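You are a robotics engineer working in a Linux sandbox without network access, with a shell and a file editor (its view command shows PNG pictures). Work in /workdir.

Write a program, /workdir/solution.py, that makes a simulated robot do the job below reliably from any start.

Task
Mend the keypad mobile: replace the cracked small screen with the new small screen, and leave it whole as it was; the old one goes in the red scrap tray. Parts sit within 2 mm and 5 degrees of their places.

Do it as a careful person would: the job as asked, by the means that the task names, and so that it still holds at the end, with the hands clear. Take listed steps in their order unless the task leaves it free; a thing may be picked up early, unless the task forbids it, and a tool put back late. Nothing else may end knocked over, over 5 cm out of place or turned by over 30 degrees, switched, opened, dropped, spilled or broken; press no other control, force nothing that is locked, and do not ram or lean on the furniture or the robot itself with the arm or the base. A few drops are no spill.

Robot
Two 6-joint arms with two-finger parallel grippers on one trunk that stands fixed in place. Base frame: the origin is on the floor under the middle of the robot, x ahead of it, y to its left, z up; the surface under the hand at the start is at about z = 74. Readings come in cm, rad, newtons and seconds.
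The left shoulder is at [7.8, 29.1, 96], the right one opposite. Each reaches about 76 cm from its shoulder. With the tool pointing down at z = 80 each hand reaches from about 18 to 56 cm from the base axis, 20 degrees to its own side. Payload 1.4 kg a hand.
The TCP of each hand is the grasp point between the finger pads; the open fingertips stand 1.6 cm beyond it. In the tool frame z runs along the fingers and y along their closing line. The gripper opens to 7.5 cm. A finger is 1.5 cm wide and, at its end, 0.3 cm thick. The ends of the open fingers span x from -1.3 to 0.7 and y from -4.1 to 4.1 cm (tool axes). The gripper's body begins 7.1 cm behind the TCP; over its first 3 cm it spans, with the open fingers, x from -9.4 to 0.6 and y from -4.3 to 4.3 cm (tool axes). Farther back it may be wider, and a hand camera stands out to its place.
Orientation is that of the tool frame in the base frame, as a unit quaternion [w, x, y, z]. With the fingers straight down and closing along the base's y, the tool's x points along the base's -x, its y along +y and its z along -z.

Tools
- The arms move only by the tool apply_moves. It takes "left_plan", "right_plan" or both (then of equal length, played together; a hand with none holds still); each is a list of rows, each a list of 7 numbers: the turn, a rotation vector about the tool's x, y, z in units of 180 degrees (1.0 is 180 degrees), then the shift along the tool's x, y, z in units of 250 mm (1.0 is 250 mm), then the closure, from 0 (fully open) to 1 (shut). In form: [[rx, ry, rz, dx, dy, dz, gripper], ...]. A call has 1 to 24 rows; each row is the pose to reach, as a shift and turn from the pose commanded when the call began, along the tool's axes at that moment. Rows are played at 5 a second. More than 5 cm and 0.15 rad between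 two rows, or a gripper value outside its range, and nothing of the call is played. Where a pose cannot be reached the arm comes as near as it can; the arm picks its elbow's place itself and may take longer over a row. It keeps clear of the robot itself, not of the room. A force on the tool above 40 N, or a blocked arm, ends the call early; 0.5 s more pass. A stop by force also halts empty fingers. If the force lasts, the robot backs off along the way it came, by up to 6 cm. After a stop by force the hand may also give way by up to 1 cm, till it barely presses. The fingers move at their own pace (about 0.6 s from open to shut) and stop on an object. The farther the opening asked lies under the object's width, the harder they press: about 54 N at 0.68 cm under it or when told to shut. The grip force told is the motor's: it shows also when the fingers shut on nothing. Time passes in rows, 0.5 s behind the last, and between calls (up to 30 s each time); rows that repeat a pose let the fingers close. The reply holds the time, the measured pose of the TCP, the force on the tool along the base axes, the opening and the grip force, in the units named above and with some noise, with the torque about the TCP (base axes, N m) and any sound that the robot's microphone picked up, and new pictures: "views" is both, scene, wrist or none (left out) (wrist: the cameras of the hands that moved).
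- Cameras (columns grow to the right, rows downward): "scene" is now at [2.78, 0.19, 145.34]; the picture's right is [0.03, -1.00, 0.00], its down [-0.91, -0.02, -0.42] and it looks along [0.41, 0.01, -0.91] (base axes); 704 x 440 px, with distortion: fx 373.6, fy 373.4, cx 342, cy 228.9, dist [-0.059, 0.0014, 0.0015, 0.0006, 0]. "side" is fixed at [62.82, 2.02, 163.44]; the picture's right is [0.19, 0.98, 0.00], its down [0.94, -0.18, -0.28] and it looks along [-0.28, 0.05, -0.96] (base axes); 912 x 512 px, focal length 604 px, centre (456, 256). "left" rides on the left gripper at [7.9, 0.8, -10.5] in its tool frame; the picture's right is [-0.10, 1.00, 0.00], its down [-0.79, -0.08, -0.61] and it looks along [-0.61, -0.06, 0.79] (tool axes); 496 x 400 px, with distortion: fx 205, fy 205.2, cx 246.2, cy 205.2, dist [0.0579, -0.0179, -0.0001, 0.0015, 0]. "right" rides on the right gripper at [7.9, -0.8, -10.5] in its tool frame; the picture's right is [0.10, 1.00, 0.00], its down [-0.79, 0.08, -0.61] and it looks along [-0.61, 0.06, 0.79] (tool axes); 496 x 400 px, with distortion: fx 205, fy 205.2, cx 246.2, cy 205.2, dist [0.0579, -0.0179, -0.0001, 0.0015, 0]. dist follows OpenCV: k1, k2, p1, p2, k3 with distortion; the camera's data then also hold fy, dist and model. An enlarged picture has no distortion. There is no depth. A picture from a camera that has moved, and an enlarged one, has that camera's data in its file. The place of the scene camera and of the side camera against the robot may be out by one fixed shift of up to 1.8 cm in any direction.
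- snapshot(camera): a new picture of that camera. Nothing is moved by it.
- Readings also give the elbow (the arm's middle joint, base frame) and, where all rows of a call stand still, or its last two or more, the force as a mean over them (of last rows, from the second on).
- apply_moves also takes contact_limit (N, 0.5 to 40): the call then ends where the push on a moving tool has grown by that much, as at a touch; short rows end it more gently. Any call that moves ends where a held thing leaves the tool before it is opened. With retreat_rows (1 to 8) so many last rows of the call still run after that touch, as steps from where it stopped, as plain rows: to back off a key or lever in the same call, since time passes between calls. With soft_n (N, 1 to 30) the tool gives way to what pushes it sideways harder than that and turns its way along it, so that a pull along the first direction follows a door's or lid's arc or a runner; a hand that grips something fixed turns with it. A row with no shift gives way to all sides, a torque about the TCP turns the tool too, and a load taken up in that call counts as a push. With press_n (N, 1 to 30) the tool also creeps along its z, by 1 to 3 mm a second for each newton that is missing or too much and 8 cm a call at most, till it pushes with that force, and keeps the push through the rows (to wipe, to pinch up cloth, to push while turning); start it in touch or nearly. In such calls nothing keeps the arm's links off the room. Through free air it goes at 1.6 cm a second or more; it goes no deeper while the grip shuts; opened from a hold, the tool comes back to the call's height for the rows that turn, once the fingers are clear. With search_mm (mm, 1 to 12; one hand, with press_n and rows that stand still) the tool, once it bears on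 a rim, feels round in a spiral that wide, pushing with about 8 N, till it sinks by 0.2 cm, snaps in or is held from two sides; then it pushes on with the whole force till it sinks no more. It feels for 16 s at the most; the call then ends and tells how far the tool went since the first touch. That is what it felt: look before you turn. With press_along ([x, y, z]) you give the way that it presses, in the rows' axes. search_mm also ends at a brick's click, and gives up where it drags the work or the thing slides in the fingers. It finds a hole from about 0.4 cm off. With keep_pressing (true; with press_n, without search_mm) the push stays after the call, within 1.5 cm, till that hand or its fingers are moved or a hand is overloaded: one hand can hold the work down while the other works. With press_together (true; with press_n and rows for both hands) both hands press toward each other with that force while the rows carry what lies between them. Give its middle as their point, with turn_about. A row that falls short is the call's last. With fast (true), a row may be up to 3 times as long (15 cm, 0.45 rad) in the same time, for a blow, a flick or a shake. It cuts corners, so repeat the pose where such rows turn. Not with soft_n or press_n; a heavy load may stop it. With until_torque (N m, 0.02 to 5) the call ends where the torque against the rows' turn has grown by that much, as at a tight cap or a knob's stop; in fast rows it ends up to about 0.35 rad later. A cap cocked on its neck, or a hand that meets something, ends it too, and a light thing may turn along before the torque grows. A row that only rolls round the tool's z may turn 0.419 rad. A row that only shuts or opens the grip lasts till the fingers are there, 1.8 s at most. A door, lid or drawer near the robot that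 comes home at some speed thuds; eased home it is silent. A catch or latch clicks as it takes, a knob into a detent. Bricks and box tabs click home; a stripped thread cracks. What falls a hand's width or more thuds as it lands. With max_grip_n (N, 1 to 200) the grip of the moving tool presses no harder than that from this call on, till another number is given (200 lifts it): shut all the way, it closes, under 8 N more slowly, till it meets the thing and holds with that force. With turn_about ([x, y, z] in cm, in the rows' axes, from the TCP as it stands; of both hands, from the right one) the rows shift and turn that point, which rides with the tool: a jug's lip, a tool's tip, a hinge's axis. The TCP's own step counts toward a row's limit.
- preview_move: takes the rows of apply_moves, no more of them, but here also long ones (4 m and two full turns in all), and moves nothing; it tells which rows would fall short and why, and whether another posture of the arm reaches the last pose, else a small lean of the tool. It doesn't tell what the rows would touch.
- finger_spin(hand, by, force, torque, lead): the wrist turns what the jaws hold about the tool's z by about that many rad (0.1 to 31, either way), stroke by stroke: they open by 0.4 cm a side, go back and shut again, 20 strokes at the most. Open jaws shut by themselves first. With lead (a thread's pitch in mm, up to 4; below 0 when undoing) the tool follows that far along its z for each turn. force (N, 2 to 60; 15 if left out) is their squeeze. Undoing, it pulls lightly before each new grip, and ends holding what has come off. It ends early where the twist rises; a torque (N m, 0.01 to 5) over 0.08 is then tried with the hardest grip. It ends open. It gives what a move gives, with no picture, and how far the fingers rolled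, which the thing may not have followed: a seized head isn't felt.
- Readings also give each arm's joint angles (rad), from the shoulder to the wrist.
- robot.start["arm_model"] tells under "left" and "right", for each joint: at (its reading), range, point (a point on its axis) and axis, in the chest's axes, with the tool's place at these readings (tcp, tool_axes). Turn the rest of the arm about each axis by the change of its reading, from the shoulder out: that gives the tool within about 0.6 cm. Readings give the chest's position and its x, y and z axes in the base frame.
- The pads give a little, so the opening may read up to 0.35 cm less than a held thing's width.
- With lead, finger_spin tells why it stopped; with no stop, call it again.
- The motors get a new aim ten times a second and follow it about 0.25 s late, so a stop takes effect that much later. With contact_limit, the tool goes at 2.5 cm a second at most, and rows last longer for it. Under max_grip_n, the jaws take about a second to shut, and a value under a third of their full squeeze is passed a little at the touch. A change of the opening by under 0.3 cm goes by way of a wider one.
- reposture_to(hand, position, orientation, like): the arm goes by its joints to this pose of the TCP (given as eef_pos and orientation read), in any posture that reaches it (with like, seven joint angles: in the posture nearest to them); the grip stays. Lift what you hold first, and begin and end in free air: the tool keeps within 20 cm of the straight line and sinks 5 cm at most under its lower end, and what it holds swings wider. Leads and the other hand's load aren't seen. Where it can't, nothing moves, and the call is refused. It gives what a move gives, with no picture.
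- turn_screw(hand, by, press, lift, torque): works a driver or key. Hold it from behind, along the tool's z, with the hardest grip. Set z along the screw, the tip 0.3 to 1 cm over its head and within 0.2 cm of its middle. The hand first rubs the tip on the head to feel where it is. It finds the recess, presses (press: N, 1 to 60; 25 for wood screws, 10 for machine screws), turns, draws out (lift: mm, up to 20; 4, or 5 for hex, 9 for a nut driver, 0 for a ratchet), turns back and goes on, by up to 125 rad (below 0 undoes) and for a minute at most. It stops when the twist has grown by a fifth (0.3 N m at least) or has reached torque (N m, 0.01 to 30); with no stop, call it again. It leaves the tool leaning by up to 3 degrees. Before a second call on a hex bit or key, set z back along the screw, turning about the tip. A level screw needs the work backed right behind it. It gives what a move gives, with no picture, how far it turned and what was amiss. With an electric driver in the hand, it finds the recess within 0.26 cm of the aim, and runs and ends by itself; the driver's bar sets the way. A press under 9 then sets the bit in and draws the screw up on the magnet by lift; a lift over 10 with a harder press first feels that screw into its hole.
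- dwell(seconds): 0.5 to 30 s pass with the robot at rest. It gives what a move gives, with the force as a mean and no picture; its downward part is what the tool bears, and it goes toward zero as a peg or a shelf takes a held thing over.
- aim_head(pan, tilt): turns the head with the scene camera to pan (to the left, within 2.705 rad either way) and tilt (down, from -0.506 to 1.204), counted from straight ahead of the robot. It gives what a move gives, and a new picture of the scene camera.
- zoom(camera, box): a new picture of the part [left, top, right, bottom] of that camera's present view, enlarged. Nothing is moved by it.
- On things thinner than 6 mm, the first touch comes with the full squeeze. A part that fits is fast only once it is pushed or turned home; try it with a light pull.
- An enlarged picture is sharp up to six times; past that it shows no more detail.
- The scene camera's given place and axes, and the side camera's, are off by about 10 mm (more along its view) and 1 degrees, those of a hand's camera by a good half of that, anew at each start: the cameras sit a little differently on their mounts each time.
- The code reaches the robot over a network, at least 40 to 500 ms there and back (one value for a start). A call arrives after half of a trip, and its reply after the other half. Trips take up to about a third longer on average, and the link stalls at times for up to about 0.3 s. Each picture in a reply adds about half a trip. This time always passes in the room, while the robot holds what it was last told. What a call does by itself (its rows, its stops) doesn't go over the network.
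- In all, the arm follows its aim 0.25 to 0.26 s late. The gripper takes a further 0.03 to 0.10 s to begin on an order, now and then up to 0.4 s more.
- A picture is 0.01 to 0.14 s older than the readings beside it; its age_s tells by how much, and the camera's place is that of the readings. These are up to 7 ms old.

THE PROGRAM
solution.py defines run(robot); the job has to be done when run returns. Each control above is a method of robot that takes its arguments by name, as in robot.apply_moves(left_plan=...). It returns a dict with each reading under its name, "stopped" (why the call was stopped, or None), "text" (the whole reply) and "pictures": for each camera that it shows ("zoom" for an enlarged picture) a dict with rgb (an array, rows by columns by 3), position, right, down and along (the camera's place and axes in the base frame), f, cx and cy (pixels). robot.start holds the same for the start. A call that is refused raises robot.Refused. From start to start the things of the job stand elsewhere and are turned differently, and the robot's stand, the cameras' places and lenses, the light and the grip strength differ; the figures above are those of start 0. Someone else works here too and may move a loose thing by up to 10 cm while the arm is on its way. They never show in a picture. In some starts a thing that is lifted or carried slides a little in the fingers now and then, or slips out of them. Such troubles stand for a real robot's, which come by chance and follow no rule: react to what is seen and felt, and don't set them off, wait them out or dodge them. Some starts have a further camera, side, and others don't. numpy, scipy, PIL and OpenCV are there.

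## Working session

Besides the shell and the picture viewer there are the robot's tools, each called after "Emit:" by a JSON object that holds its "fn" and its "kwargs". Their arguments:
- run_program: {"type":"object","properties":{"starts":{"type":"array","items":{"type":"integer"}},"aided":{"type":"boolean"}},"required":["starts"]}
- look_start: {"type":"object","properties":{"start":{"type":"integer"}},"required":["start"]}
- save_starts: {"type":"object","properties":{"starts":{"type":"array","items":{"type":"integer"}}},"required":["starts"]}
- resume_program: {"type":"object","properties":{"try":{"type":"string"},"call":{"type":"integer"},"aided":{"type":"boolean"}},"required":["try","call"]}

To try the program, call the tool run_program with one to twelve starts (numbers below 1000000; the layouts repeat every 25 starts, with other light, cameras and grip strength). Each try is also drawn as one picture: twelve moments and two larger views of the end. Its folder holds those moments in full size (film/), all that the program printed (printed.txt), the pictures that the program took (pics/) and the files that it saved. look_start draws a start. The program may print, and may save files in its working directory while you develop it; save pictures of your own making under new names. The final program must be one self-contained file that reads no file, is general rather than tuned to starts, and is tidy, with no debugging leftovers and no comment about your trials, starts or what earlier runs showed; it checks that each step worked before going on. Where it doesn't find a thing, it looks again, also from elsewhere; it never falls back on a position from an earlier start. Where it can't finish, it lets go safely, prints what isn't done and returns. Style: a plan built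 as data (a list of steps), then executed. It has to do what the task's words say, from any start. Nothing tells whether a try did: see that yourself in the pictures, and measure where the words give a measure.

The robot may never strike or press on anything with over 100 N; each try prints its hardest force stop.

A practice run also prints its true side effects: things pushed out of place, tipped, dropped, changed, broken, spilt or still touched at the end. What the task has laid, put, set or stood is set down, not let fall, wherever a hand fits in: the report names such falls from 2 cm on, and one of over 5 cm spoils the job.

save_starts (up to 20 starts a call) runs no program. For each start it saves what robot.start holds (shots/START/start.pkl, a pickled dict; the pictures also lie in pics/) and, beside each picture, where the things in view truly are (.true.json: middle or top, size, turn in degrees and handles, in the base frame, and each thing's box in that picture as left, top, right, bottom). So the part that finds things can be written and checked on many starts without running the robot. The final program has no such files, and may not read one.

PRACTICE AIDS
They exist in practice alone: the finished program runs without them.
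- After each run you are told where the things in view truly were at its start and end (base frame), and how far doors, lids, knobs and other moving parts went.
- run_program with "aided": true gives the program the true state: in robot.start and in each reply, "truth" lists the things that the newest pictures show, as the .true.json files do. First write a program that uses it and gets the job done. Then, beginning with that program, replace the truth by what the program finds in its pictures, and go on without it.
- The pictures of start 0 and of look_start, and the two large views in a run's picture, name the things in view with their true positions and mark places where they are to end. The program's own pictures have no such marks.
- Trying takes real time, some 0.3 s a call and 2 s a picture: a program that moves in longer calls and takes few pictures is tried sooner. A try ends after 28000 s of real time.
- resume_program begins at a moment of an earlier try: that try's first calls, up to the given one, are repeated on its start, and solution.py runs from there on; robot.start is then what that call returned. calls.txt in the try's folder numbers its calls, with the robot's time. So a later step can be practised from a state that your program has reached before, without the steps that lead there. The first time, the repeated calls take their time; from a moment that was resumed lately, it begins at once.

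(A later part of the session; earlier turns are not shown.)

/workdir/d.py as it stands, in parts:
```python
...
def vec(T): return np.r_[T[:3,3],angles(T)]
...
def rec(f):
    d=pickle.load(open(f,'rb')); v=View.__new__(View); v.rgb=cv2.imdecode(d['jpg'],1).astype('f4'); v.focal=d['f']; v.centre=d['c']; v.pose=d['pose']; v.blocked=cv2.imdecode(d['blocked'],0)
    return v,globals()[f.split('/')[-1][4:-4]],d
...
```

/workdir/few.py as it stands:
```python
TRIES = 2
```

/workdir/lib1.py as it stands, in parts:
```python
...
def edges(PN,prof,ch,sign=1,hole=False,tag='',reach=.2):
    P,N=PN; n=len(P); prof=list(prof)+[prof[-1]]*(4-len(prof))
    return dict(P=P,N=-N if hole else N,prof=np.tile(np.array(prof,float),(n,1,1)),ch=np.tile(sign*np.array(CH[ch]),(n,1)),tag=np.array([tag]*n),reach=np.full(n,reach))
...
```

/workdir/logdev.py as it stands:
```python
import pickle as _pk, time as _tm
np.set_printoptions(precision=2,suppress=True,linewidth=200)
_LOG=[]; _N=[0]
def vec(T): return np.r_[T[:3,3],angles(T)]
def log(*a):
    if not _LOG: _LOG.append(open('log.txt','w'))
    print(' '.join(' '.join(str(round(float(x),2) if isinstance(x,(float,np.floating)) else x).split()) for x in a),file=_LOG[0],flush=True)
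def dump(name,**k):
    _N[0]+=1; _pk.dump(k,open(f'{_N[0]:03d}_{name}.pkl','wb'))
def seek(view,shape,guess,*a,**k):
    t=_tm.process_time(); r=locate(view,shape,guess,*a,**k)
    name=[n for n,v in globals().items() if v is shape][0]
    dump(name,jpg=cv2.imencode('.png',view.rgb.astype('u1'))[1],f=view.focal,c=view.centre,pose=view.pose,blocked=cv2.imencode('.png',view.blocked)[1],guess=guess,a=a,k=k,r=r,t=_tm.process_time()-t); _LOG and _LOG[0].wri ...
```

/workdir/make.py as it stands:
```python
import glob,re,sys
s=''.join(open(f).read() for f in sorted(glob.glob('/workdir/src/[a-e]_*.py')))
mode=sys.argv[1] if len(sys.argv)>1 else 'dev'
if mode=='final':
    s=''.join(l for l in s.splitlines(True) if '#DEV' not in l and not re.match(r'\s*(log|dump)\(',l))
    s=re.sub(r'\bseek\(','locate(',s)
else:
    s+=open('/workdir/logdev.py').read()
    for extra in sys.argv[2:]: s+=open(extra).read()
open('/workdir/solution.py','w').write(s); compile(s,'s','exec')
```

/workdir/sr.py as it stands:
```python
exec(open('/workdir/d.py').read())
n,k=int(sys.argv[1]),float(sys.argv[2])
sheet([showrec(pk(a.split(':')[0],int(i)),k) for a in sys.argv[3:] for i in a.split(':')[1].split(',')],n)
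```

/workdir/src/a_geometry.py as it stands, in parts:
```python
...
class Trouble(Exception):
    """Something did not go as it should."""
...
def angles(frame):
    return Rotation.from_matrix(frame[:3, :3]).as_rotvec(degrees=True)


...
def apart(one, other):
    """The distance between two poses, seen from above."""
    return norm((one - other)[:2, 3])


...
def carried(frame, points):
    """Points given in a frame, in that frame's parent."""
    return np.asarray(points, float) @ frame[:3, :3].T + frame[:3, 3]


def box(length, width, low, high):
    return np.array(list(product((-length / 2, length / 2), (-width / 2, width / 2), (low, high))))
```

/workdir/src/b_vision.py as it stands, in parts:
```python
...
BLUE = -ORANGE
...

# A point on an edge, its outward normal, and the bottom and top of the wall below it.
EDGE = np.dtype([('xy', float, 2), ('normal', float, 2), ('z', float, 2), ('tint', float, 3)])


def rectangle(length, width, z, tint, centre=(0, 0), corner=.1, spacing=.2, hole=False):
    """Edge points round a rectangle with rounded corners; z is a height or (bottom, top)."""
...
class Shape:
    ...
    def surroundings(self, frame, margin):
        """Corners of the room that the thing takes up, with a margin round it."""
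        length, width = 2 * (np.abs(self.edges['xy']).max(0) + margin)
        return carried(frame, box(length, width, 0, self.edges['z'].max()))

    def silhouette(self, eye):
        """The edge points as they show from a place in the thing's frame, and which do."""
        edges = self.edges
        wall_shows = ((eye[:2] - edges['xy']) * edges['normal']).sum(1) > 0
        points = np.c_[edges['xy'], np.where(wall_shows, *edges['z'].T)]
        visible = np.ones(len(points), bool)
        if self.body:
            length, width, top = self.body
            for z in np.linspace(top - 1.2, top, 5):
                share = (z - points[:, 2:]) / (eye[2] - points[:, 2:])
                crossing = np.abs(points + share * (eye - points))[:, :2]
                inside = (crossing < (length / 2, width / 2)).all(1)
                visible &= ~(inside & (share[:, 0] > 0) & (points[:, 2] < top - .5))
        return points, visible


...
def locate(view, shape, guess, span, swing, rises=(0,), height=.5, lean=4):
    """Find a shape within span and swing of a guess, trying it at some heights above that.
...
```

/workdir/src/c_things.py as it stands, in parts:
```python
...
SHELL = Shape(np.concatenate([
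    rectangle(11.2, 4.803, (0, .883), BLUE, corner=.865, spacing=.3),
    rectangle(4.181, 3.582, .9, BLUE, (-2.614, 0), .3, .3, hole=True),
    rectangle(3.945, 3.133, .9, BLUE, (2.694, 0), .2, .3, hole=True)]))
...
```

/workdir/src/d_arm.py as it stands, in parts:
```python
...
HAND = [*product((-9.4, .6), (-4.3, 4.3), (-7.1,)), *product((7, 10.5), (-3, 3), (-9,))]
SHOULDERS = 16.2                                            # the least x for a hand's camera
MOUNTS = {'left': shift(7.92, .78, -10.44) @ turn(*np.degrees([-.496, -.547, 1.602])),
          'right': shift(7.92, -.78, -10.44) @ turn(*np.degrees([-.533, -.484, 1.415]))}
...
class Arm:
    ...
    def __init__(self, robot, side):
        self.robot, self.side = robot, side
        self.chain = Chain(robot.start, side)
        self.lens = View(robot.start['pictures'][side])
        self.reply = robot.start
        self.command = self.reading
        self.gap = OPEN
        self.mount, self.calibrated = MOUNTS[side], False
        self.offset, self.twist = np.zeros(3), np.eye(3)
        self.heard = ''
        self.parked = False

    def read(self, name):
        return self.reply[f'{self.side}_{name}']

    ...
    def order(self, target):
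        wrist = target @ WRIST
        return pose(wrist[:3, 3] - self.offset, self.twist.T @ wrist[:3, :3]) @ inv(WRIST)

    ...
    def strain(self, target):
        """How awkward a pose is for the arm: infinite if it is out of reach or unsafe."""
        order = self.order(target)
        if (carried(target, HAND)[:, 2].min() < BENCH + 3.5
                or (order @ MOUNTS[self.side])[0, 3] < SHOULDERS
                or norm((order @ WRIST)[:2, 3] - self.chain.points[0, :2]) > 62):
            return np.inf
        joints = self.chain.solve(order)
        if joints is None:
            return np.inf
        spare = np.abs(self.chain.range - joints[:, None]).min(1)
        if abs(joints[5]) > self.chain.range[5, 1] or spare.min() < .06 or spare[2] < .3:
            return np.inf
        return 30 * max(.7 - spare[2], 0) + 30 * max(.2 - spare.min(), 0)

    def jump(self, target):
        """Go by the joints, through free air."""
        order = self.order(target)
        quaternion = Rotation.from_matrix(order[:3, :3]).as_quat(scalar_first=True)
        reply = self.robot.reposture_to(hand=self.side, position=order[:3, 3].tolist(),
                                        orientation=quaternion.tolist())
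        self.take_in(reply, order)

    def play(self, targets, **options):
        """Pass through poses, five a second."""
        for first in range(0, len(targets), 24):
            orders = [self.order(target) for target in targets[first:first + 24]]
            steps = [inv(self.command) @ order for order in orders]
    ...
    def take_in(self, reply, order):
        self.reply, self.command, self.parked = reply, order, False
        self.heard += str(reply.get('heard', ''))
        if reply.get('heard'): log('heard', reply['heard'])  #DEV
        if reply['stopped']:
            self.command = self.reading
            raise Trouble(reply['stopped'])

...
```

```bash
cd /workdir; cut -c1-170 runs/014_start0/log.txt; echo; cut -c1-170 runs/014_start7/log.txt
```

```text
==== find the mobile and the scrap tray
#1 search mobile True 0.88 [39.03 10.33 74.77 -0.33 -0.5 44.55]
#2 search mobile True 0.91 [38.99 10.29 74.81 -0.48 -0.49 44.51]
#3 search scrap tray True 1.0 [48.74 1.16 73.83 0.64 0.51 44.6 ]
#4 search scrap tray True 0.99 [48.56 1.11 73.98 0.26 0.12 44.59]
==== measure the nearer hand
mount [ 0.82 0.24 -0.6 -0.4 0.06 0.16] 1.01
#5 #6 align 1.0 [-1.06 0.77 -0.24 3.38 1.42 2.38]
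bias [-0.18 0.71 0.39] [-1.42 -3.38 -2.38]
==== find the new screen
#7 search new screen True 0.13 [ 38.96 12.52 74.48 0. -0. -45.51]
#8 search new screen True 0.98 [21.84 11.27 75. -0.06 -0.25 48.49]
#9 search new screen True 0.98 [21.77 11.22 75.21 -0.26 0.45 48.4 ]
cracks 0.0
==== take off the front cover
grip front cover left 0 0 True
#11 #12 align 0.89 [ 0.11 0.05 0.03 0.05 -0.26 0.13]
#13 align 0.93 [-0.01 -0.01 -0.02 0.15 -0.1 -0.17]
settle [-0.14 0.01 -0.11]
#14 align 0.94 [-0.13 -0.04 0.01 -0.06 0.05 -0.08]
settle [-0.09 0.05 -0.1 ]
settle [ 0.03 -0.01 0.02]
shut -0.08 [-0.02 -0. -0.02 -0.1 -0.12 -0.07]
heard pop
#15 #16 #17 #18 held front cover 0.9 [-0.02 0.01 0. 0.09 -0.19 0.08]
carry [29. 1. 74. 0. 0. 44.51]
#19 #20 #21 #22 held front cover 0.76 [ 0.01 -0. -0.01 -0.16 -0.19 0. ]
touch -0.6 [1.96 1.71 1.33 1.1 0.83 0.49 0.18 0.17 0.16] [-2.4, 0.8, 3.7]
#23 #24 see front cover 0.77 [ 0.08 0.07 -0.04 0.32 -1.07 -0.03]
==== take off the screen clip
grip screen clip left 0 0 True
#26 #27 align 0.99 [ 0.03 0.02 -0. -0.18 0.16 0.08]
#28 align 0.99 [-0. -0.13 0.15 -0.04 0.03 0.03]
settle [-0.02 -0. -0.03]
#29 align 0.98 [-0.16 0.1 -0.16 0.21 -0.03 -0.05]
settle [ 0.01 0.02 -0.03]
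shut -0.04 [ 0. -0.02 -0.04 -0.1 -0.02 -0.11]
heard pop
#30 held screen clip 0.88 [-0.03 0.01 0.04 0.68 0.3 0.26]
carry [37. -2. 74. 0. 0. 44.51]
#31 held screen clip 0.87 [ 0.1 -0.02 -0.13 -0.22 -1.23 -0. ]
touch -0.9 [ 1.99 1.81 1.4 1.17 0.91 0.56 0.38 0.03 0.02 -0.01] [-0.9, 0.0, 3.3]
#32 #33 see screen clip 0.95 [ 0.01 0.09 0.01 0.34 -1.53 -0.16]
==== put the cracked screen in the scrap tray
grip cracked screen left 0 0 True
#35 #36 align 0.99 [ 0.16 0.04 0.03 -0.09 0.08 0.15]
#37 align 0.99 [ 0.02 -0.04 0.01 -0.02 -0.09 -0.09]
settle [-0.03 -0.02 0. ]
#38 align 0.99 [-0.19 -0.02 -0.02 0.06 0.01 -0.1 ]
settle [-0.04 0.03 -0.09]
settle [ 0.03 -0.03 0.04]
shut -0.06 [ 0.01 -0.04 -0.03 0.1 -0.03 -0.14]
#39 held cracked screen 0.98 [ 0.01 -0.03 0. 0.06 0.05 0.04]
carry [47.65 1.2 74.4 0. 0. 64.51]
#40 tray 0.89 [ 0.16 -0.03 0.15 0.12 0.12 -0.28]
carry [47.77 1.28 74.55 0. 0. 64.51]
#41 held cracked screen 0.98 [-0. -0. -0. -0.08 0.06 -0.02]
touch -0.9 [ 2.18 1.61 1.43 1.12 0.9 0.66 0.25 -0.06 -0.06 -0.09] [-0.6, 0.5, 2.5]
#42 tray 0.86 [ 0.05 -0.01 0.05 0.13 0. 0.07]
#43 #44 see cracked screen 0.99 [ 0.1 0.03 -0.08 -0.06 -0.29 0.05]
==== put in the new screen
grip new screen left 180 0 True
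TROUBLE it found no way there; nothing moved
#46 search mobile True 0.87 [39.09 10.28 74.65 -0.4 -0.95 44.45]
#47 search mobile True 0.89 [38.99 10.21 74.79 -0.32 -0.62 44.53]
#48 search scrap tray True 1.0 [ 48.72 1.06 73.87 -0.9 0.86 -135.43]
#49 search scrap tray True 0.99 [ 48.49 1. 74.08 -0.24 0.28 -135.39]
grip new screen left 180 0 True
mount [ 0.82 0.23 -0.61 -0.38 0.07 0.15] 1.01
#51 #52 align 0.96 [ 0.34 0.12 -0.01 0.11 -0.06 0.16]
bias [-0.21 0.63 0.35] [-1.7 -3.36 -2.43]
grip new screen left 180 0 True
TROUBLE it found no way there; nothing moved
#53 search mobile True 0.87 [39.1 10.44 74.66 -0.65 -0.78 44.45]
#54 search mobile True 0.87 [39. 10.37 74.8 -0.57 -0.36 44.5 ]
#55 search scrap tray True 1.0 [48.82 1.25 73.78 0.54 0.58 44.48]
#56 search scrap tray True 0.98 [ 48.58 1.22 73.97 -0.11 0.23 -135.44]

==== find the mobile and the scrap tray
#1 search mobile True 0.75 [51.02 -5.84 74.61 -0.15 -0.4 0.34]
#2 search mobile True 0.85 [50.93 -5.88 74.68 -0.26 -0.52 0.32]
#3 search scrap tray True 0.97 [ 51.87 -19.08 73.52 0.28 0.99 -179.55]
#4 search scrap tray True 0.96 [ 51.66 -19.01 73.74 0.32 -0.43 0.45]
==== measure the nearer hand
mount [-0.08 -0.25 0.56 0.09 0.06 -0.22] 0.93
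#5 #6 align 0.98 [-2.29 0.65 0.14 0.81 -0.73 3.61]
bias [ 2.63 -0.48 -0.18] [-0.81 0.72 -3.61]
==== find the new screen
#7 search new screen True 0.19 [ 47.97 -16.4 74.5 0.07 0.09 -90.21]
#8 search new screen True 0.15 [36.74 6.21 74.58 0.09 -0.47 5.55]
#9 search new screen True 0.24 [ 47.95 -16.4 74.49 0.1 0.17 -89.45]
#10 search new screen True 0.33 [ 55.7 20.67 74.47 -0.2 -0.01 -91.93]
#11 search new screen True 0.4 [ 76.23 -13.01 74.47 1.16 0.12 160.29]
#12 search new screen True 0.34 [ 76.29 -13.01 74.43 1.94 -0.01 160.38]
#13 search new screen True 0.1 [ 23.66 -24.96 74.49 0.04 -0. 0.21]
#14 search new screen True 0.98 [36.59 6.79 74.75 0.12 -0.31 5.55]
#15 search new screen True 1.0 [36.54 6.77 74.84 0.13 0.16 5.67]
cracks 0.0
==== take off the front cover
grip front cover right 0 7 True
#17 #18 align 0.86 [-0.03 0.29 0. 0.66 -0.05 -0.09]
#19 align 0.91 [ 0.01 0.26 0.15 0.09 -0.24 0.21]
settle [-0. 0.02 0.01]
#20 align 0.91 [-0.08 -0.05 -0.12 -0.08 0.04 -0.04]
settle [-0.19 -0.1 -0.28]
settle [0.02 0.03 0.03]
shut -0.08 [-0.15 0.03 -0.02 0.13 -0.19 -0.1 ]
heard pop
#21 #22 #23 #24 held front cover 0.89 [-0.04 0.03 -0.05 -0.12 0.06 0.04]
carry [37. -6. 74. 0. 0. 0.32]
#25 #26 #27 #28 held front cover 0.8 [ 0.01 0. -0.01 0.17 -0.16 0.01]
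touch -0.6 [ 1.96 1.69 1.37 1.05 0.88 0.48 0.15 0.03 -0. ] [0.9, -0.1, 2.9]
#29 #30 see front cover 0.66 [-0.05 0.06 -0.02 0.37 0.23 0.17]
TROUBLE the front cover does not lie where it was put
#31 search mobile True 0.7 [51.22 -5.54 74.55 -0.08 0.02 0.36]
#32 search mobile True 0.84 [51.15 -5.6 74.6 -0.08 -0.64 0.32]
#33 search scrap tray True 0.98 [ 51.98 -18.8 73.6 -0.4 1.35 -179.44]
#34 search scrap tray True 0.96 [ 51.81 -18.76 73.76 0.34 -0.48 0.49]
grip front cover right 0 0 True
mount [-0.08 -0.25 0.54 0.14 0.07 -0.23] 0.79
#36 #37 align 0.98 [-0.03 -0.31 -0.06 0.58 0.15 -0.19]
bias [ 2.81 -0.06 -0.14] [-2.07 0.78 -3.52]
grip front cover right 0 0 True
#38 #39 see front cover 0.79 [ 0.01 0.48 -0.02 0.41 0.19 0.17]
#40 see front cover 0.72 [-0.04 0.08 -0.01 -0. 0.06 0.18]
TROUBLE the front cover is no longer under the hand
#41 search mobile True 0.74 [50.7 -6.05 74.7 -0.18 -1.04 0.44]
#42 search mobile True 0.84 [50.7 -6.1 74.67 -0.43 -0.51 0.35]
#43 search scrap tray True 0.97 [ 51.54 -19.21 73.72 0.45 0.44 0.39]
#44 search scrap tray True 0.9 [ 51.48 -19.24 73.65 0.85 0.45 -179.51]
```

```bash
cd /workdir && for r in 014_start0 014_start7; do ls -l --time-style=full-iso runs/$r/{solution.py,001*.pkl,02[05]*.pkl,040*.pkl,log.txt,film.png} | awk '{print $7,$9}'; ls runs/$r/pics/*.png | wc -l; done; tail -25 runs/014_start0/calls.txt | tr '\n' ';'; python3 sr.py 3 1.2 014_start0:15,19,24 014_start7:30,39,40
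```

```text
20:21:34.743764766 runs/014_start0/001_HOLDER.pkl
20:23:12.930160319 runs/014_start0/020_SHELL.pkl
20:23:41.937840782 runs/014_start0/025_bare.pkl
20:25:24.579190610 runs/014_start0/040_TRAY.pkl
00:00:00.000000000 runs/014_start0/film.png
20:27:18.271128235 runs/014_start0/log.txt
20:21:18.608058951 runs/014_start0/solution.py
51
20:21:34.779179088 runs/014_start7/001_HOLDER.pkl
20:23:03.710170765 runs/014_start7/020_HOLDER.pkl
20:23:34.059194515 runs/014_start7/025_SHELL.pkl
20:25:07.514298818 runs/014_start7/040_SHELL.pkl
00:00:00.000000000 runs/014_start7/film.png
20:25:38.710388074 runs/014_start7/log.txt
20:21:18.396867985 runs/014_start7/solution.py
42
110 202.5 s apply_moves;111 202.7 s zoom;112 203.5 s zoom;113 206.2 s apply_moves;114 207.8 s reposture_to;115 208.0 s zoom;116 210.1 s apply_moves;117 211.0 s reposture_to;118 212.4 s aim_head;119 212.7 s zoom;120 217.1 s zoom;121 220.5 s zoom;122 222.2 s zoom;123 223.5 s zoom;124 225.2 s reposture_to;125 226.8 s apply_moves;126 227.0 s zoom;127 228.0 s zoom;128 233.3 s apply_moves;129 234.7 s reposture_to;130 236.3 s aim_head;131 236.6 s zoom;132 241.0 s zoom;133 244.0 s zoom;134 245.6 s zoom;
```

View /workdir/v/a.png

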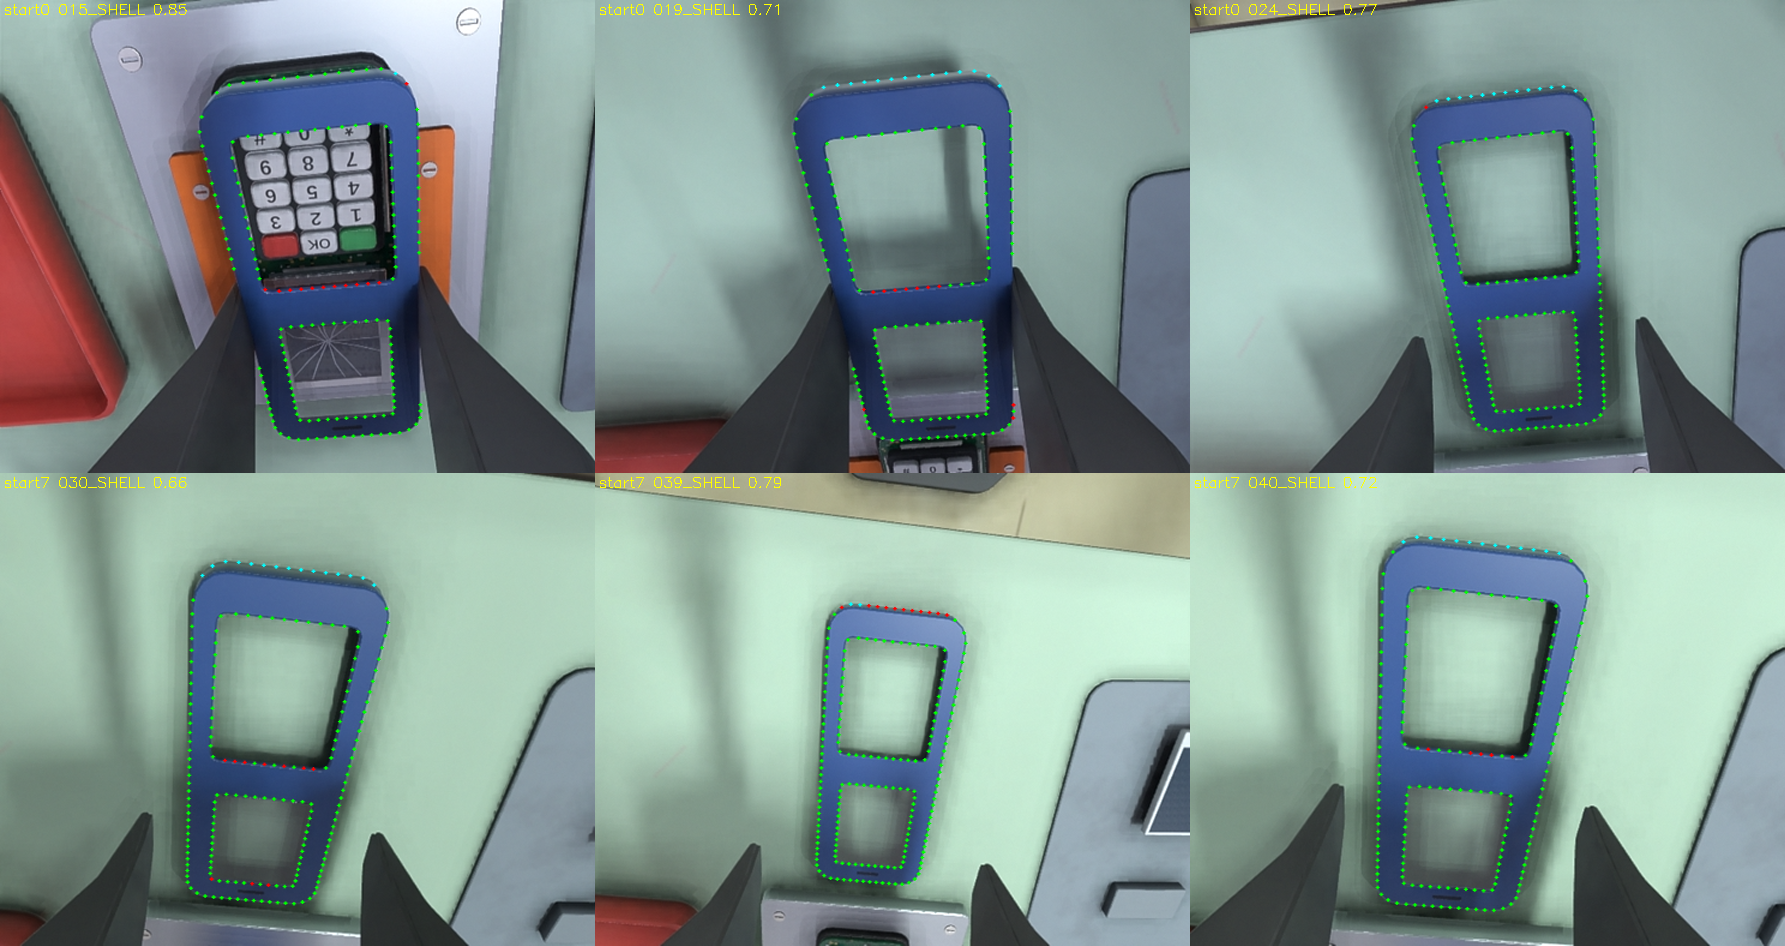

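```bash
cd /workdir && python3 - <<'EOF'
p='src/b_vision.py'; s=open(p).read()
s=s.replace("# A point on an edge, its outward normal, and the bottom and top of the wall below it.\n","# A point on an edge, its outward normal, and the bottom and top of the wall below it.\n# A wall that blurs the edge where it shows has the bottom nan.\n")
s=s.replace("box(length, width, 0, self.edges['z'].max())","box(length, width, 0, self.edges['z'][:, 1].max())")
s=s.replace('''        points = np.c_[edges['xy'], np.where(wall_shows, *edges['z'].T)]
        visible = np.ones(len(points), bool)
''','''        heights = np.where(wall_shows, *edges['z'].T)
        points, visible = np.c_[edges['xy'], np.nan_to_num(heights)], ~np.isnan(heights)
''')
open(p,'w').write(s)
p='src/c_things.py'; s=open(p).read()
s=s.replace("rectangle(11.2, 4.803, (0, .883), BLUE","rectangle(11.2, 4.803, (np.nan, .883), BLUE").replace("rectangle(4.181, 3.582, .9, BLUE","rectangle(4.181, 3.582, (.84, .9), BLUE")
open(p,'w').write(s)
p='src/d_arm.py'; s=open(p).read()
s=s.replace('''        self.parked = False

    def read''','''        self.parked = False
        self.refused = []

    def read''')
s=s.replace('''                or (order @ MOUNTS[self.side])[0, 3] < SHOULDERS
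''','''                or carried(order, FOREMOST)[:, 0].min() < SHOULDERS
                or any(apart(order, other) < 4.5 and norm(angles(inv(order) @ other)) < 5
                       for other in self.refused)
''')
s=s.replace('''SHOULDERS = 16.2                                            # the least x for a hand's camera
''','''FOREMOST = [(7.9, 0, -10.4), (-8, 0, -7.1)]                 # the hand's camera and its back
SHOULDERS = 16.2                                            # the least x for these
''')
s=s.replace('''        reply = self.robot.reposture_to(hand=self.side, position=order[:3, 3].tolist(),
                                        orientation=quaternion.tolist())
        self.take_in(reply, order)
''','''        try:
            reply = self.robot.reposture_to(hand=self.side, position=order[:3, 3].tolist(),
                                            orientation=quaternion.tolist())
        except self.robot.Refused as refusal:
            self.refused.append(order)
            raise Trouble(refusal)
        self.take_in(reply, order)
''')
s=s.replace("FOREMOST","OUTERMOST").replace("(-8, 0, -7.1)]                 #","(-8, 0, -7.1)]                #")
open(p,'w').write(s)
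EOF
cat > t.py <<'EOF'
exec(open('/workdir/d.py').read())
for f in sorted(glob.glob('runs/014*/*SHELL.pkl')):
    v,sh,d=rec(f); q,T=locate(v,sh,d['guess'],*d['a'],**d['k']); print(f[-21:],round(d['r'][0],2),round(q,2),vec(inv(d['r'][1])@T))
EOF
python3 t.py; grep -n "zoom\|reposture" runs/014_start0/calls.txt | sed -n '40,52p' | tr '\n' ';'
```

```text
_start0/015_SHELL.pkl 0.85 0.99 [-0.007  0.002  0.011  0.116  0.082  0.016]
_start0/016_SHELL.pkl 0.85 0.99 [-0.006  0.001  0.008  0.083  0.069  0.012]
_start0/017_SHELL.pkl 0.85 0.98 [-0.007  0.002  0.01   0.111  0.079  0.017]
_start0/018_SHELL.pkl 0.49 0.99 [ 0.014  0.006  0.063  0.273 -0.77   0.076]
_start0/019_SHELL.pkl 0.71 0.96 [-0.01   0.002  0.02   0.266  0.12   0.025]
_start0/020_SHELL.pkl 0.71 0.96 [-0.01   0.002  0.02   0.269  0.118  0.025]
_start0/021_SHELL.pkl 0.71 0.96 [-0.01   0.002  0.019  0.269  0.116  0.022]
_start0/022_SHELL.pkl 0.38 0.96 [ 0.006  0.009  0.057  0.508 -0.522  0.13 ]
_start0/023_SHELL.pkl 0.77 0.97 [-0.004  0.001  0.016  0.046  0.102  0.01 ]
_start0/024_SHELL.pkl 0.77 0.96 [-0.004  0.001  0.017  0.043  0.107  0.01 ]
_start7/021_SHELL.pkl 0.84 0.94 [ 0.001  0.003 -0.001  0.158  0.007  0.029]
_start7/022_SHELL.pkl 0.84 0.94 [-0.001  0.003  0.001  0.148  0.014  0.027]
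_start7/023_SHELL.pkl 0.84 0.94 [-0.001  0.002  0.002  0.132  0.017  0.027]
_start7/024_SHELL.pkl 0.79 0.95 [ 0.004  0.006  0.003  0.457 -0.097  0.031]
_start7/025_SHELL.pkl 0.75 0.89 [ 0.001  0.001 -0.002  0.207  0.004  0.015]
_start7/026_SHELL.pkl 0.75 0.89 [ 0.002  0.002 -0.005  0.291 -0.     0.026]
_start7/027_SHELL.pkl 0.75 0.89 [ 0.003  0.002 -0.005  0.302  0.001  0.029]
_start7/028_SHELL.pkl 0.48 0.9 [ 0.02  -0.004  0.044 -0.125 -0.742 -0.018]
_start7/029_SHELL.pkl 0.66 0.94 [-0.006 -0.001  0.011 -0.057  0.065 -0.008]
_start7/030_SHELL.pkl 0.66 0.94 [-0.006 -0.     0.01  -0.046  0.062 -0.007]
_start7/038_SHELL.pkl 0.79 0.97 [-0.007 -0.004  0.026 -0.308  0.191 -0.006]
_start7/039_SHELL.pkl 0.79 0.97 [-0.007 -0.004  0.025 -0.303  0.184 -0.005]
_start7/040_SHELL.pkl 0.72 0.95 [-0.007 -0.002  0.016 -0.214  0.111 -0.009]
111:111 202.7 s zoom;112:112 203.5 s zoom;114:114 207.8 s reposture_to;115:115 208.0 s zoom;117:117 211.0 s reposture_to;119:119 212.7 s zoom;120:120 217.1 s zoom;121:121 220.5 s zoom;122:122 222.2 s zoom;123:123 223.5 s zoom;124:124 225.2 s reposture_to;126:126 227.0 s zoom;127:127 228.0 s zoom;
```

```bash
cd /workdir && python3 make.py dev few.py
```

```text
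(no output)
```

Emit:
{"fn": "run_program", "kwargs": {"starts": [0,7,101,114]}}

```text
start 0: the program ran to its end; ended at 324 s after 176 calls; force stops 0; side effects: none; picture: runs/015_start0/film.png
truly, at the start (base frame, cm): keypad middle [36.6, 7.6, 76.2], turned -45.0 degrees; new small screen middle [20.9, 10.1, 75.2], turned -41.0 degrees; front cover middle [38.4, 9.4, 76.0], turned -45.0 degrees; cracked small screen middle [40.2, 11.2, 76.0], turned -45.0 degrees; scrap top [47.6, 0.2, 74.4], turned -45.0 degrees; parts mat middle [26.7, 16.7, 74.5], turned -41.0 degrees; charging port board middle [19.3, 27.8, 75.2], turned -48.0 degrees; earpiece middle [15.6, 24.1, 75.2], turned -42.0 degrees; fingerprint sensor plate middle [23.0, 31.5, 75.0], turned -47.0 degrees; red scrap tray middle [47.6, 0.2, 75.1], turned -45.0 degrees; small main board middle [26.8, 35.3, 75.2], turned -43.0 degrees; parts mat middle [16.5, 30.6, 74.5], turned -45.0 degrees; twin camera middle [14.6, 34.7, 75.3], turned -49.0 degrees; compact battery middle [19.9, 39.9, 75.3], turned -47.0 degrees; leaflet middle [63.7, 30.4, 87.3], turned -41.0 degrees
truly, at the end (base frame, cm): keypad middle [36.6, 7.6, 76.2], turned -45.0 degrees; new small screen middle [20.9, 10.1, 75.2], turned -41.0 degrees; screen clip middle [35.8, -3.5, 74.2], turned -46.0 degrees; front cover middle [28.0, -0.3, 74.5], turned -45.0 degrees; cracked small screen middle [46.0, 1.0, 74.6], turned -58.0 degrees; scrap top [47.0, 1.1, 74.4], turned -44.0 degrees; small main board middle [26.8, 35.3, 75.2], turned -43.0 degrees; compact battery middle [19.9, 39.9, 75.3], turned -47.0 degrees; fingerprint sensor plate middle [23.0, 31.5, 75.0], turned -47.0 degrees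; charging port board middle [19.3, 27.8, 75.2], turned -48.0 degrees; twin camera middle [14.6, 34.7, 75.3], turned -49.0 degrees; parts mat middle [16.5, 30.6, 74.5], turned -45.0 degrees; leaflet middle [25.9, 64.1, 87.3], turned -45.0 degrees; parts mat middle [26.7, 16.7, 74.5], turned -41.0 degrees; leaflet middle [63.7, 30.4, 87.3], turned -41.0 degrees
Trouble: stopped in row 12 (left hand): the held thing left the tool; the commanded pose is now the measured one
Trouble: the new screen is no longer under the hand
Trouble: the new screen is no longer under the hand
Not done: put in the new screen; click on the screen clip; click on the front cover

start 7: the program ran to its end; ended at 662 s after 271 calls; force stops 0; side effects: none; picture: runs/015_start7/film.png
truly, at the start (base frame, cm): keypad middle [46.2, -5.5, 76.2], turned -90.0 degrees; new small screen middle [34.0, 7.3, 75.2], turned -85.0 degrees; front cover middle [48.8, -5.5, 76.0], turned -90.0 degrees; cracked small screen middle [51.4, -5.5, 76.0], turned -90.0 degrees; scrap top [48.8, -18.5, 74.4], turned -90.0 degrees; parts mat middle [42.7, 8.1, 74.5], turned -85.0 degrees; vibration motor middle [38.1, 21.0, 75.2], turned -93.0 degrees; red scrap tray middle [48.8, -18.5, 75.1], turned -90.0 degrees; earpiece middle [43.1, 21.0, 75.2], turned -87.0 degrees; charging port board middle [48.3, 21.0, 75.2], turned -93.0 degrees; slotted speaker mesh middle [38.7, 29.2, 75.1], turned -90.0 degrees; loudspeaker middle [44.3, 29.2, 75.2], turned -87.0 degrees; parts mat middle [48.3, 25.0, 74.5], turned -90.0 degrees; fingerprint sensor plate middle [53.5, 21.0, 75.0], turned -92.0 degrees; twin camera middle [49.9, 29.2, 75.3], turned -94.0 degrees; small main board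 middle [58.9, 21.0, 75.2], turned -88.0 degrees
truly, at the end (base frame, cm): keypad middle [46.2, -5.5, 76.2], turned -90.0 degrees; new small screen middle [51.4, -5.5, 76.0], turned -90.0 degrees; screen clip middle [51.4, -5.5, 76.1], turned -90.0 degrees; front cover middle [34.7, -6.1, 74.5], turned -90.0 degrees; cracked small screen middle [47.3, -19.2, 74.6], turned -90.0 degrees; scrap top [48.8, -18.5, 74.4], turned -90.0 degrees; slotted speaker mesh middle [38.7, 29.2, 75.1], turned -90.0 degrees; loudspeaker middle [44.3, 29.2, 75.2], turned -87.0 degrees; vibration motor middle [38.1, 21.0, 75.2], turned -93.0 degrees; earpiece middle [43.1, 21.0, 75.2], turned -87.0 degrees; twin camera middle [49.9, 29.2, 75.3], turned -94.0 degrees; parts mat middle [48.3, 25.0, 74.5], turned -90.0 degrees; charging port board middle [48.3, 21.0, 75.2], turned -93.0 degrees; compact battery middle [57.3, 29.2, 75.3], turned -92.0 degrees; parts mat middle [47.8, 59.5, 74.5], turned -90.0 degrees; fingerprint sensor plate middle [53.5, 21.0, 75.0], turned -92.0 degrees
Trouble: the holder does not show in the hand's picture
Trouble: the holder does not show in the hand's picture
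Not done: click on the front cover

start 101: the program ran to its end; ended at 618 s after 260 calls; force stops 0; side effects: none; picture: runs/015_start101/film.png
truly, at the start (base frame, cm): keypad middle [47.2, 4.0, 76.2], turned -45.0 degrees; new small screen middle [31.4, 8.8, 75.2], turned -52.0 degrees; front cover middle [49.0, 5.9, 76.0], turned -45.0 degrees; cracked small screen middle [50.8, 7.7, 76.0], turned -45.0 degrees; scrap top [58.2, -3.3, 74.4], turned -45.0 degrees; earpiece middle [26.2, 20.6, 75.2], turned -42.0 degrees; vibration motor middle [22.7, 17.0, 75.2], turned -48.0 degrees; charging port board middle [29.9, 24.2, 75.2], turned -48.0 degrees; parts mat middle [38.3, 14.2, 74.5], turned -52.0 degrees; fingerprint sensor plate middle [33.6, 27.9, 75.0], turned -47.0 degrees; loudspeaker middle [21.3, 27.2, 75.2], turned -42.0 degrees; parts mat middle [27.1, 27.1, 74.5], turned -45.0 degrees; slotted speaker mesh middle [17.3, 23.3, 75.1], turned -45.0 degrees; twin camera middle [25.3, 31.2, 75.3], turned -49.0 degrees; small main board middle [37.4, 31.7, 75.2], turned -43.0 degrees; compact battery middle [30.5, 36.4, 75.3], turned -47.0 degrees
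truly, at the end (base frame, cm): keypad middle [47.2, 4.0, 76.2], turned -45.0 degrees; new small screen middle [50.9, 7.7, 76.0], turned -45.0 degrees; screen clip middle [50.8, 7.7, 76.1], turned -45.0 degrees; front cover middle [48.6, 32.0, 74.5], turned -45.0 degrees; cracked small screen middle [57.5, -3.3, 74.6], turned -45.0 degrees; scrap top [58.2, -3.3, 74.4], turned -45.0 degrees; compact battery middle [30.5, 36.4, 75.3], turned -47.0 degrees; twin camera middle [25.3, 31.2, 75.3], turned -49.0 degrees; small main board middle [37.4, 31.7, 75.2], turned -43.0 degrees; leaflet middle [36.5, 60.6, 87.3], turned -45.0 degrees; fingerprint sensor plate middle [33.6, 27.9, 75.0], turned -47.0 degrees; loudspeaker middle [21.3, 27.2, 75.2], turned -42.0 degrees; parts mat middle [27.1, 27.1, 74.5], turned -45.0 degrees; charging port board middle [29.9, 24.2, 75.2], turned -48.0 degrees; earpiece middle [26.2, 20.6, 75.2], turned -42.0 degrees; slotted speaker mesh middle [17.3, 23.3, 75.1], turned -45.0 degrees
Trouble: the holder does not show in the hand's picture
Trouble: the holder does not show in the hand's picture
Not done: click on the front cover

start 114: the program ran to its end; ended at 652 s after 264 calls; force stops 0; side effects: none; picture: runs/015_start114/film.png
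truly, at the start (base frame, cm): keypad middle [41.2, -0.5, 76.2], turned -90.0 degrees; new small screen middle [32.0, 13.6, 75.2], turned -90.0 degrees; front cover middle [43.8, -0.5, 76.0], turned -90.0 degrees; cracked small screen middle [46.4, -0.5, 76.0], turned -90.0 degrees; scrap top [43.8, -13.5, 74.4], turned -90.0 degrees; vibration motor middle [33.1, 26.0, 75.2], turned -93.0 degrees; earpiece middle [38.1, 26.0, 75.2], turned -87.0 degrees; parts mat middle [40.8, 13.7, 74.5], turned -90.0 degrees; charging port board middle [43.3, 26.0, 75.2], turned -93.0 degrees; red scrap tray middle [43.8, -13.5, 75.1], turned -90.0 degrees; fingerprint sensor plate middle [48.5, 26.0, 75.0], turned -92.0 degrees; parts mat middle [43.3, 30.0, 74.5], turned -90.0 degrees; slotted speaker mesh middle [33.7, 34.2, 75.1], turned -90.0 degrees; loudspeaker middle [39.3, 34.2, 75.2], turned -87.0 degrees; twin camera middle [44.9, 34.2, 75.3], turned -94.0 degrees; small main board middle [53.9, 26.0, 75.2], turned -88.0 degrees
truly, at the end (base frame, cm): keypad middle [41.2, -0.5, 76.2], turned -90.0 degrees; new small screen middle [26.7, -9.1, 74.2], turned -90.0 degrees; screen clip middle [34.4, -7.7, 74.1], turned -90.0 degrees; front cover middle [30.4, -0.7, 74.5], turned -90.0 degrees; cracked small screen middle [42.2, -14.2, 74.6], turned -90.0 degrees; scrap top [43.8, -13.5, 74.4], turned -90.0 degrees; slotted speaker mesh middle [33.7, 34.2, 75.1], turned -90.0 degrees; loudspeaker middle [39.3, 34.2, 75.2], turned -87.0 degrees; vibration motor middle [33.1, 26.0, 75.2], turned -93.0 degrees; earpiece middle [38.1, 26.0, 75.2], turned -87.0 degrees; twin camera middle [44.9, 34.2, 75.3], turned -94.0 degrees; parts mat middle [43.3, 30.0, 74.5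], turned -90.0 degrees; charging port board middle [43.3, 26.0, 75.2], turned -93.0 degrees; fingerprint sensor plate middle [48.5, 26.0, 75.0], turned -92.0 degrees; compact battery middle [52.3, 34.2, 75.3], turned -92.0 degrees; small main board middle [53.9, 26.0, 75.2], turned -88.0 degrees
Trouble: the new screen does not go home
Trouble: the new screen does not go home
Not done: put in the new screen; click on the screen clip; click on the front cover
```

```bash
cd /workdir; cat > lg.sh <<'EOF'
#!/bin/bash
# lg.sh run "from-pattern" [lines]
awk -v p="$2" '$0~p{f=1} f' /workdir/runs/$1/log.txt | grep -v "search mobile\|search scrap" | sed 's/\[ /[/g; s/ \]/]/g' | cut -c1-140 | head -${3:-200}
EOF
chmod +x lg.sh; ./lg.sh 015_start0 "put the cracked"; echo; ./lg.sh 015_start114 "put in the new" 60
```

```text
==== put the cracked screen in the scrap tray
grip cracked screen left 0 0 True
#29 #30 align 0.99 [0.12 0.03 0.01 -0.07 0.06 0.16]
#31 align 0.99 [-0.05 -0.04 -0.04 0.02 -0.13 0.03]
settle [-0.06 -0.01 -0.06]
#32 align 0.97 [-0.07 0.03 0.02 0.08 0.08 -0.11]
settle [-0.09 0.07 -0.09]
settle [-0.05 0.08 -0.04]
settle [-0.03 -0. -0.02]
shut -0.06 [0.02 -0.03 -0.02 0.03 0.01 0.11]
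#33 held cracked screen 0.93 [-0.04 -0.02 0.02 0.03 0.06 -0.14]
carry [47.65 1.2 74.4 0. 0. 64.51]
TROUBLE stopped in row 12 (left hand): the held thing left the tool; the commanded pose is now the measured one
grip cracked screen left 0 0 True
mount [0.87 0.23 -0.67 -0.42 0.1 0.13] 1.01
#39 #40 align 0.98 [0.24 0.05 0.08 -0.08 -0.1 0.19]
bias [-0.14 0.65 0.27] [-1.64 -3.26 -2.46]
grip cracked screen left 0 0 True
#41 #42 see cracked screen 1.0 [1.25 -1.2 -0.31 0.42 -0.21 -30.]
grip cracked screen left 180 0 True
#43 #44 see cracked screen 0.98 [0.13 -0.02 0.11 -0.05 -1.21 -0.06]
#45 see cracked screen 0.97 [0.08 0.01 0. 0.12 0.3 0.08]
settle [-0.04 -0.04 0.01]
#46 see cracked screen 0.96 [-0.09 0.33 0.06 0.15 0.06 0.55]
settle [-0.05 -0.01 0.03]
shut -0.08 [-0.03 -0. -0.07 0.05 0.01 0.03]
#47 held cracked screen 0.98 [-0.05 -0.01 0.07 -0.17 -0.05 -0.05]
carry [47.59 1.1 74.4 0. 0. 31.93]
#48 tray 0.53 [-0.22 -0.82 -0.39 -0.05 0.01 0.73]
#49 tray 0.63 [-0.35 -0.95 0.34 -0.31 0.79 0.76]
carry [47.17 2.02 74.74 0. 0. 31.93]
#50 held cracked screen 0.98 [0. 0. -0. 0.02 0.02 -0.]
touch -0.9 [2.22 1.87 1.51 1.26 0.75 0.59 0.38 -0.03 -0.09 -0.11] [-0.5, 0.0, 2.2]
#51 tray 0.85 [-0.1 0.02 0.02 -0.1 2.01 0.38]
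#52 #53 see cracked screen 0.98 [0.06 0.04 -0.04 0.17 -0.81 0.08]
==== put in the new screen
grip new screen left 0 0 True
#55 #56 see new screen 0.99 [0.3 -0.11 -0.2 0.38 -0.68 -0.28]
#57 see new screen 0.47 [-0.07 -0.05 0.01 -0.12 0.28 0.12]
TROUBLE the new screen is no longer under the hand
grip new screen left 0 0 True
mount [0.81 0.24 -0.61 -0.35 0.03 0.16] 0.98
#63 #64 align 0.99 [-0.15 -0.13 -0.08 -0.04 0.09 -0.09]
bias [-0.15 0.81 0.36] [-1.54 -3.29 -2.37]
grip new screen left 0 0 True
#65 #66 see new screen 1.0 [0.22 0.11 -0. 0.43 -0.66 0.15]
#67 see new screen 0.42 [-0.13 -0.03 0.04 -0.14 0.26 -0.]
TROUBLE the new screen is no longer under the hand

==== put in the new screen
grip new screen left 0 7 True
#50 #51 see new screen 1.0 [0.04 0.15 -0.04 0.39 0.16 -0.05]
#52 see new screen 1.0 [-0.04 -0.09 0.05 -0.14 -0.13 0.04]
settle [-0.03 0. 0.]
#53 see new screen 1.0 [-0.05 -0.02 -0.05 0. 0.02 0.01]
settle [-0.07 0.07 -0.05]
settle [-0.08 0.01 -0.01]
settle [0.01 0. -0.01]
shut -0.08 [-0.01 0. 0.01 0. -0. -0.]
#54 held new screen 0.99 [-0.01 0.02 0.04 0.97 -0.17 -0.02]
carry [43.25 1.2 75.8 0. 0. 0.68]
#55 #56 #57 #58 held new screen 0.72 [-0.01 -0. -0. 0.33 -0.1 0.06]
#59 #60 align 0.94 [-0.14 -0.1 -0.05 -0.06 0.07 -0.14]
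settle [-0. 0.04 -0.02]
#61 align 0.91 [0.08 0.03 0.08 -0. 0.02 0.06]
settle [-0.05 -0.01 -0.07]
settle [-0.05 0.03 -0.08]
settle [-0.07 -0. -0.03]
settle [0.01 -0.06 0.11]
ease [0.02 -0.07 0.29] [-0.1, 0.0, 0.5]
pushed 0.1 [0.02 -0.07 0.19 -0.18 -0.25 0.09]
ease [0.05 -0.04 0.6] [-0.7, 0.7, 1.1]
pushed 0.45 [0.05 -0.05 0.16 -0.3 -0.25 0.08]
#62 #63 #64 #65 held new screen 0.74 [-0.02 0. 0.02 -0.12 0.22 0.02]
#66 #67 align 0.93 [0.07 0.13 0.01 -0. 0.04 0.22]
settle [-0.11 0.05 -0.21]
settle [-0.07 0. -0.1]
#68 align 0.92 [-0.05 -0.07 -0.05 0.1 -0.12 -0.2]
settle [-0.03 0.09 -0.13]
settle [-0.07 0.04 -0.28]
settle [0.02 0.03 -0.05]
ease [0.09 -0.03 0.31] [0.6, 0.5, 1.2]
pushed 0.1 [0.09 -0.04 0.21 -0.16 -0.19 -0.02]
ease [0.06 -0.05 0.64] [-0.9, 0.8, 2.8]
pushed 0.45 [0.08 -0.06 0.19 -0.28 -0.42 -0.03]
#69 #70 #71 #72 held new screen 0.75 [0.02 -0. -0.02 0.03 -0.13 -0.]
#73 #74 align 0.93 [-0.06 -0.04 -0. 0.01 0.06 -0.05]
settle [0.06 -0.04 0.11]
#75 align 0.92 [0.01 -0.02 -0.02 -0.03 -0.05 0.02]
settle [-0.03 0.06 -0.03]
ease [0.04 -0.02 0.31] [0.3, 0.2, 1.7]
pushed 0.1 [0.05 -0.02 0.21 -0.1 -0.11 -0.1]
ease [0.04 -0.02 0.64] [-0.8, 1.3, 1.3]
pushed 0.45 [0.05 -0.02 0.19 -0.1 -0.11 -0.1]
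#76 #77 #78 #79 held new screen 0.8 [-0. 0. 0.01 -0.14 0.01 -0.07]
#80 #81 align 0.92 [0.03 0.04 0.08 0.04 -0.05 0.09]
settle [-0.02 -0.01 -0.]
#82 align 0.92 [-0.03 -0.01 -0.06 -0.09 0.11 0.02]
settle [0.03 0.02 0.]
ease [0.09 -0.05 0.31] [-0.4, -0.5, 0.8]
pushed 0.1 [0.09 -0.05 0.21 -0.1 -0.28 -0.05]
ease [0.08 -0.05 0.64] [-0.1, -0.9, 1.4]
pushed 0.45 [0.08 -0.05 0.19 -0.1 -0.28 -0.05]
TROUBLE the new screen does not go home
carry [29. -6. 74. 0. 0. 1.24]
touch -0.3 [2.05 1.69 1.43 1.14 0.9 0.53 0.48 0.48] [-0.2, 0.5, 3.0]
grip new screen right 0 7 True
#88 #89 see new screen 1.0 [0.1 -0.1 -0.47 -0.22 0.07 -0.16]
#90 see new screen 1.0 [-0.17 0.14 0.08 0.07 0.21 0.19]
```

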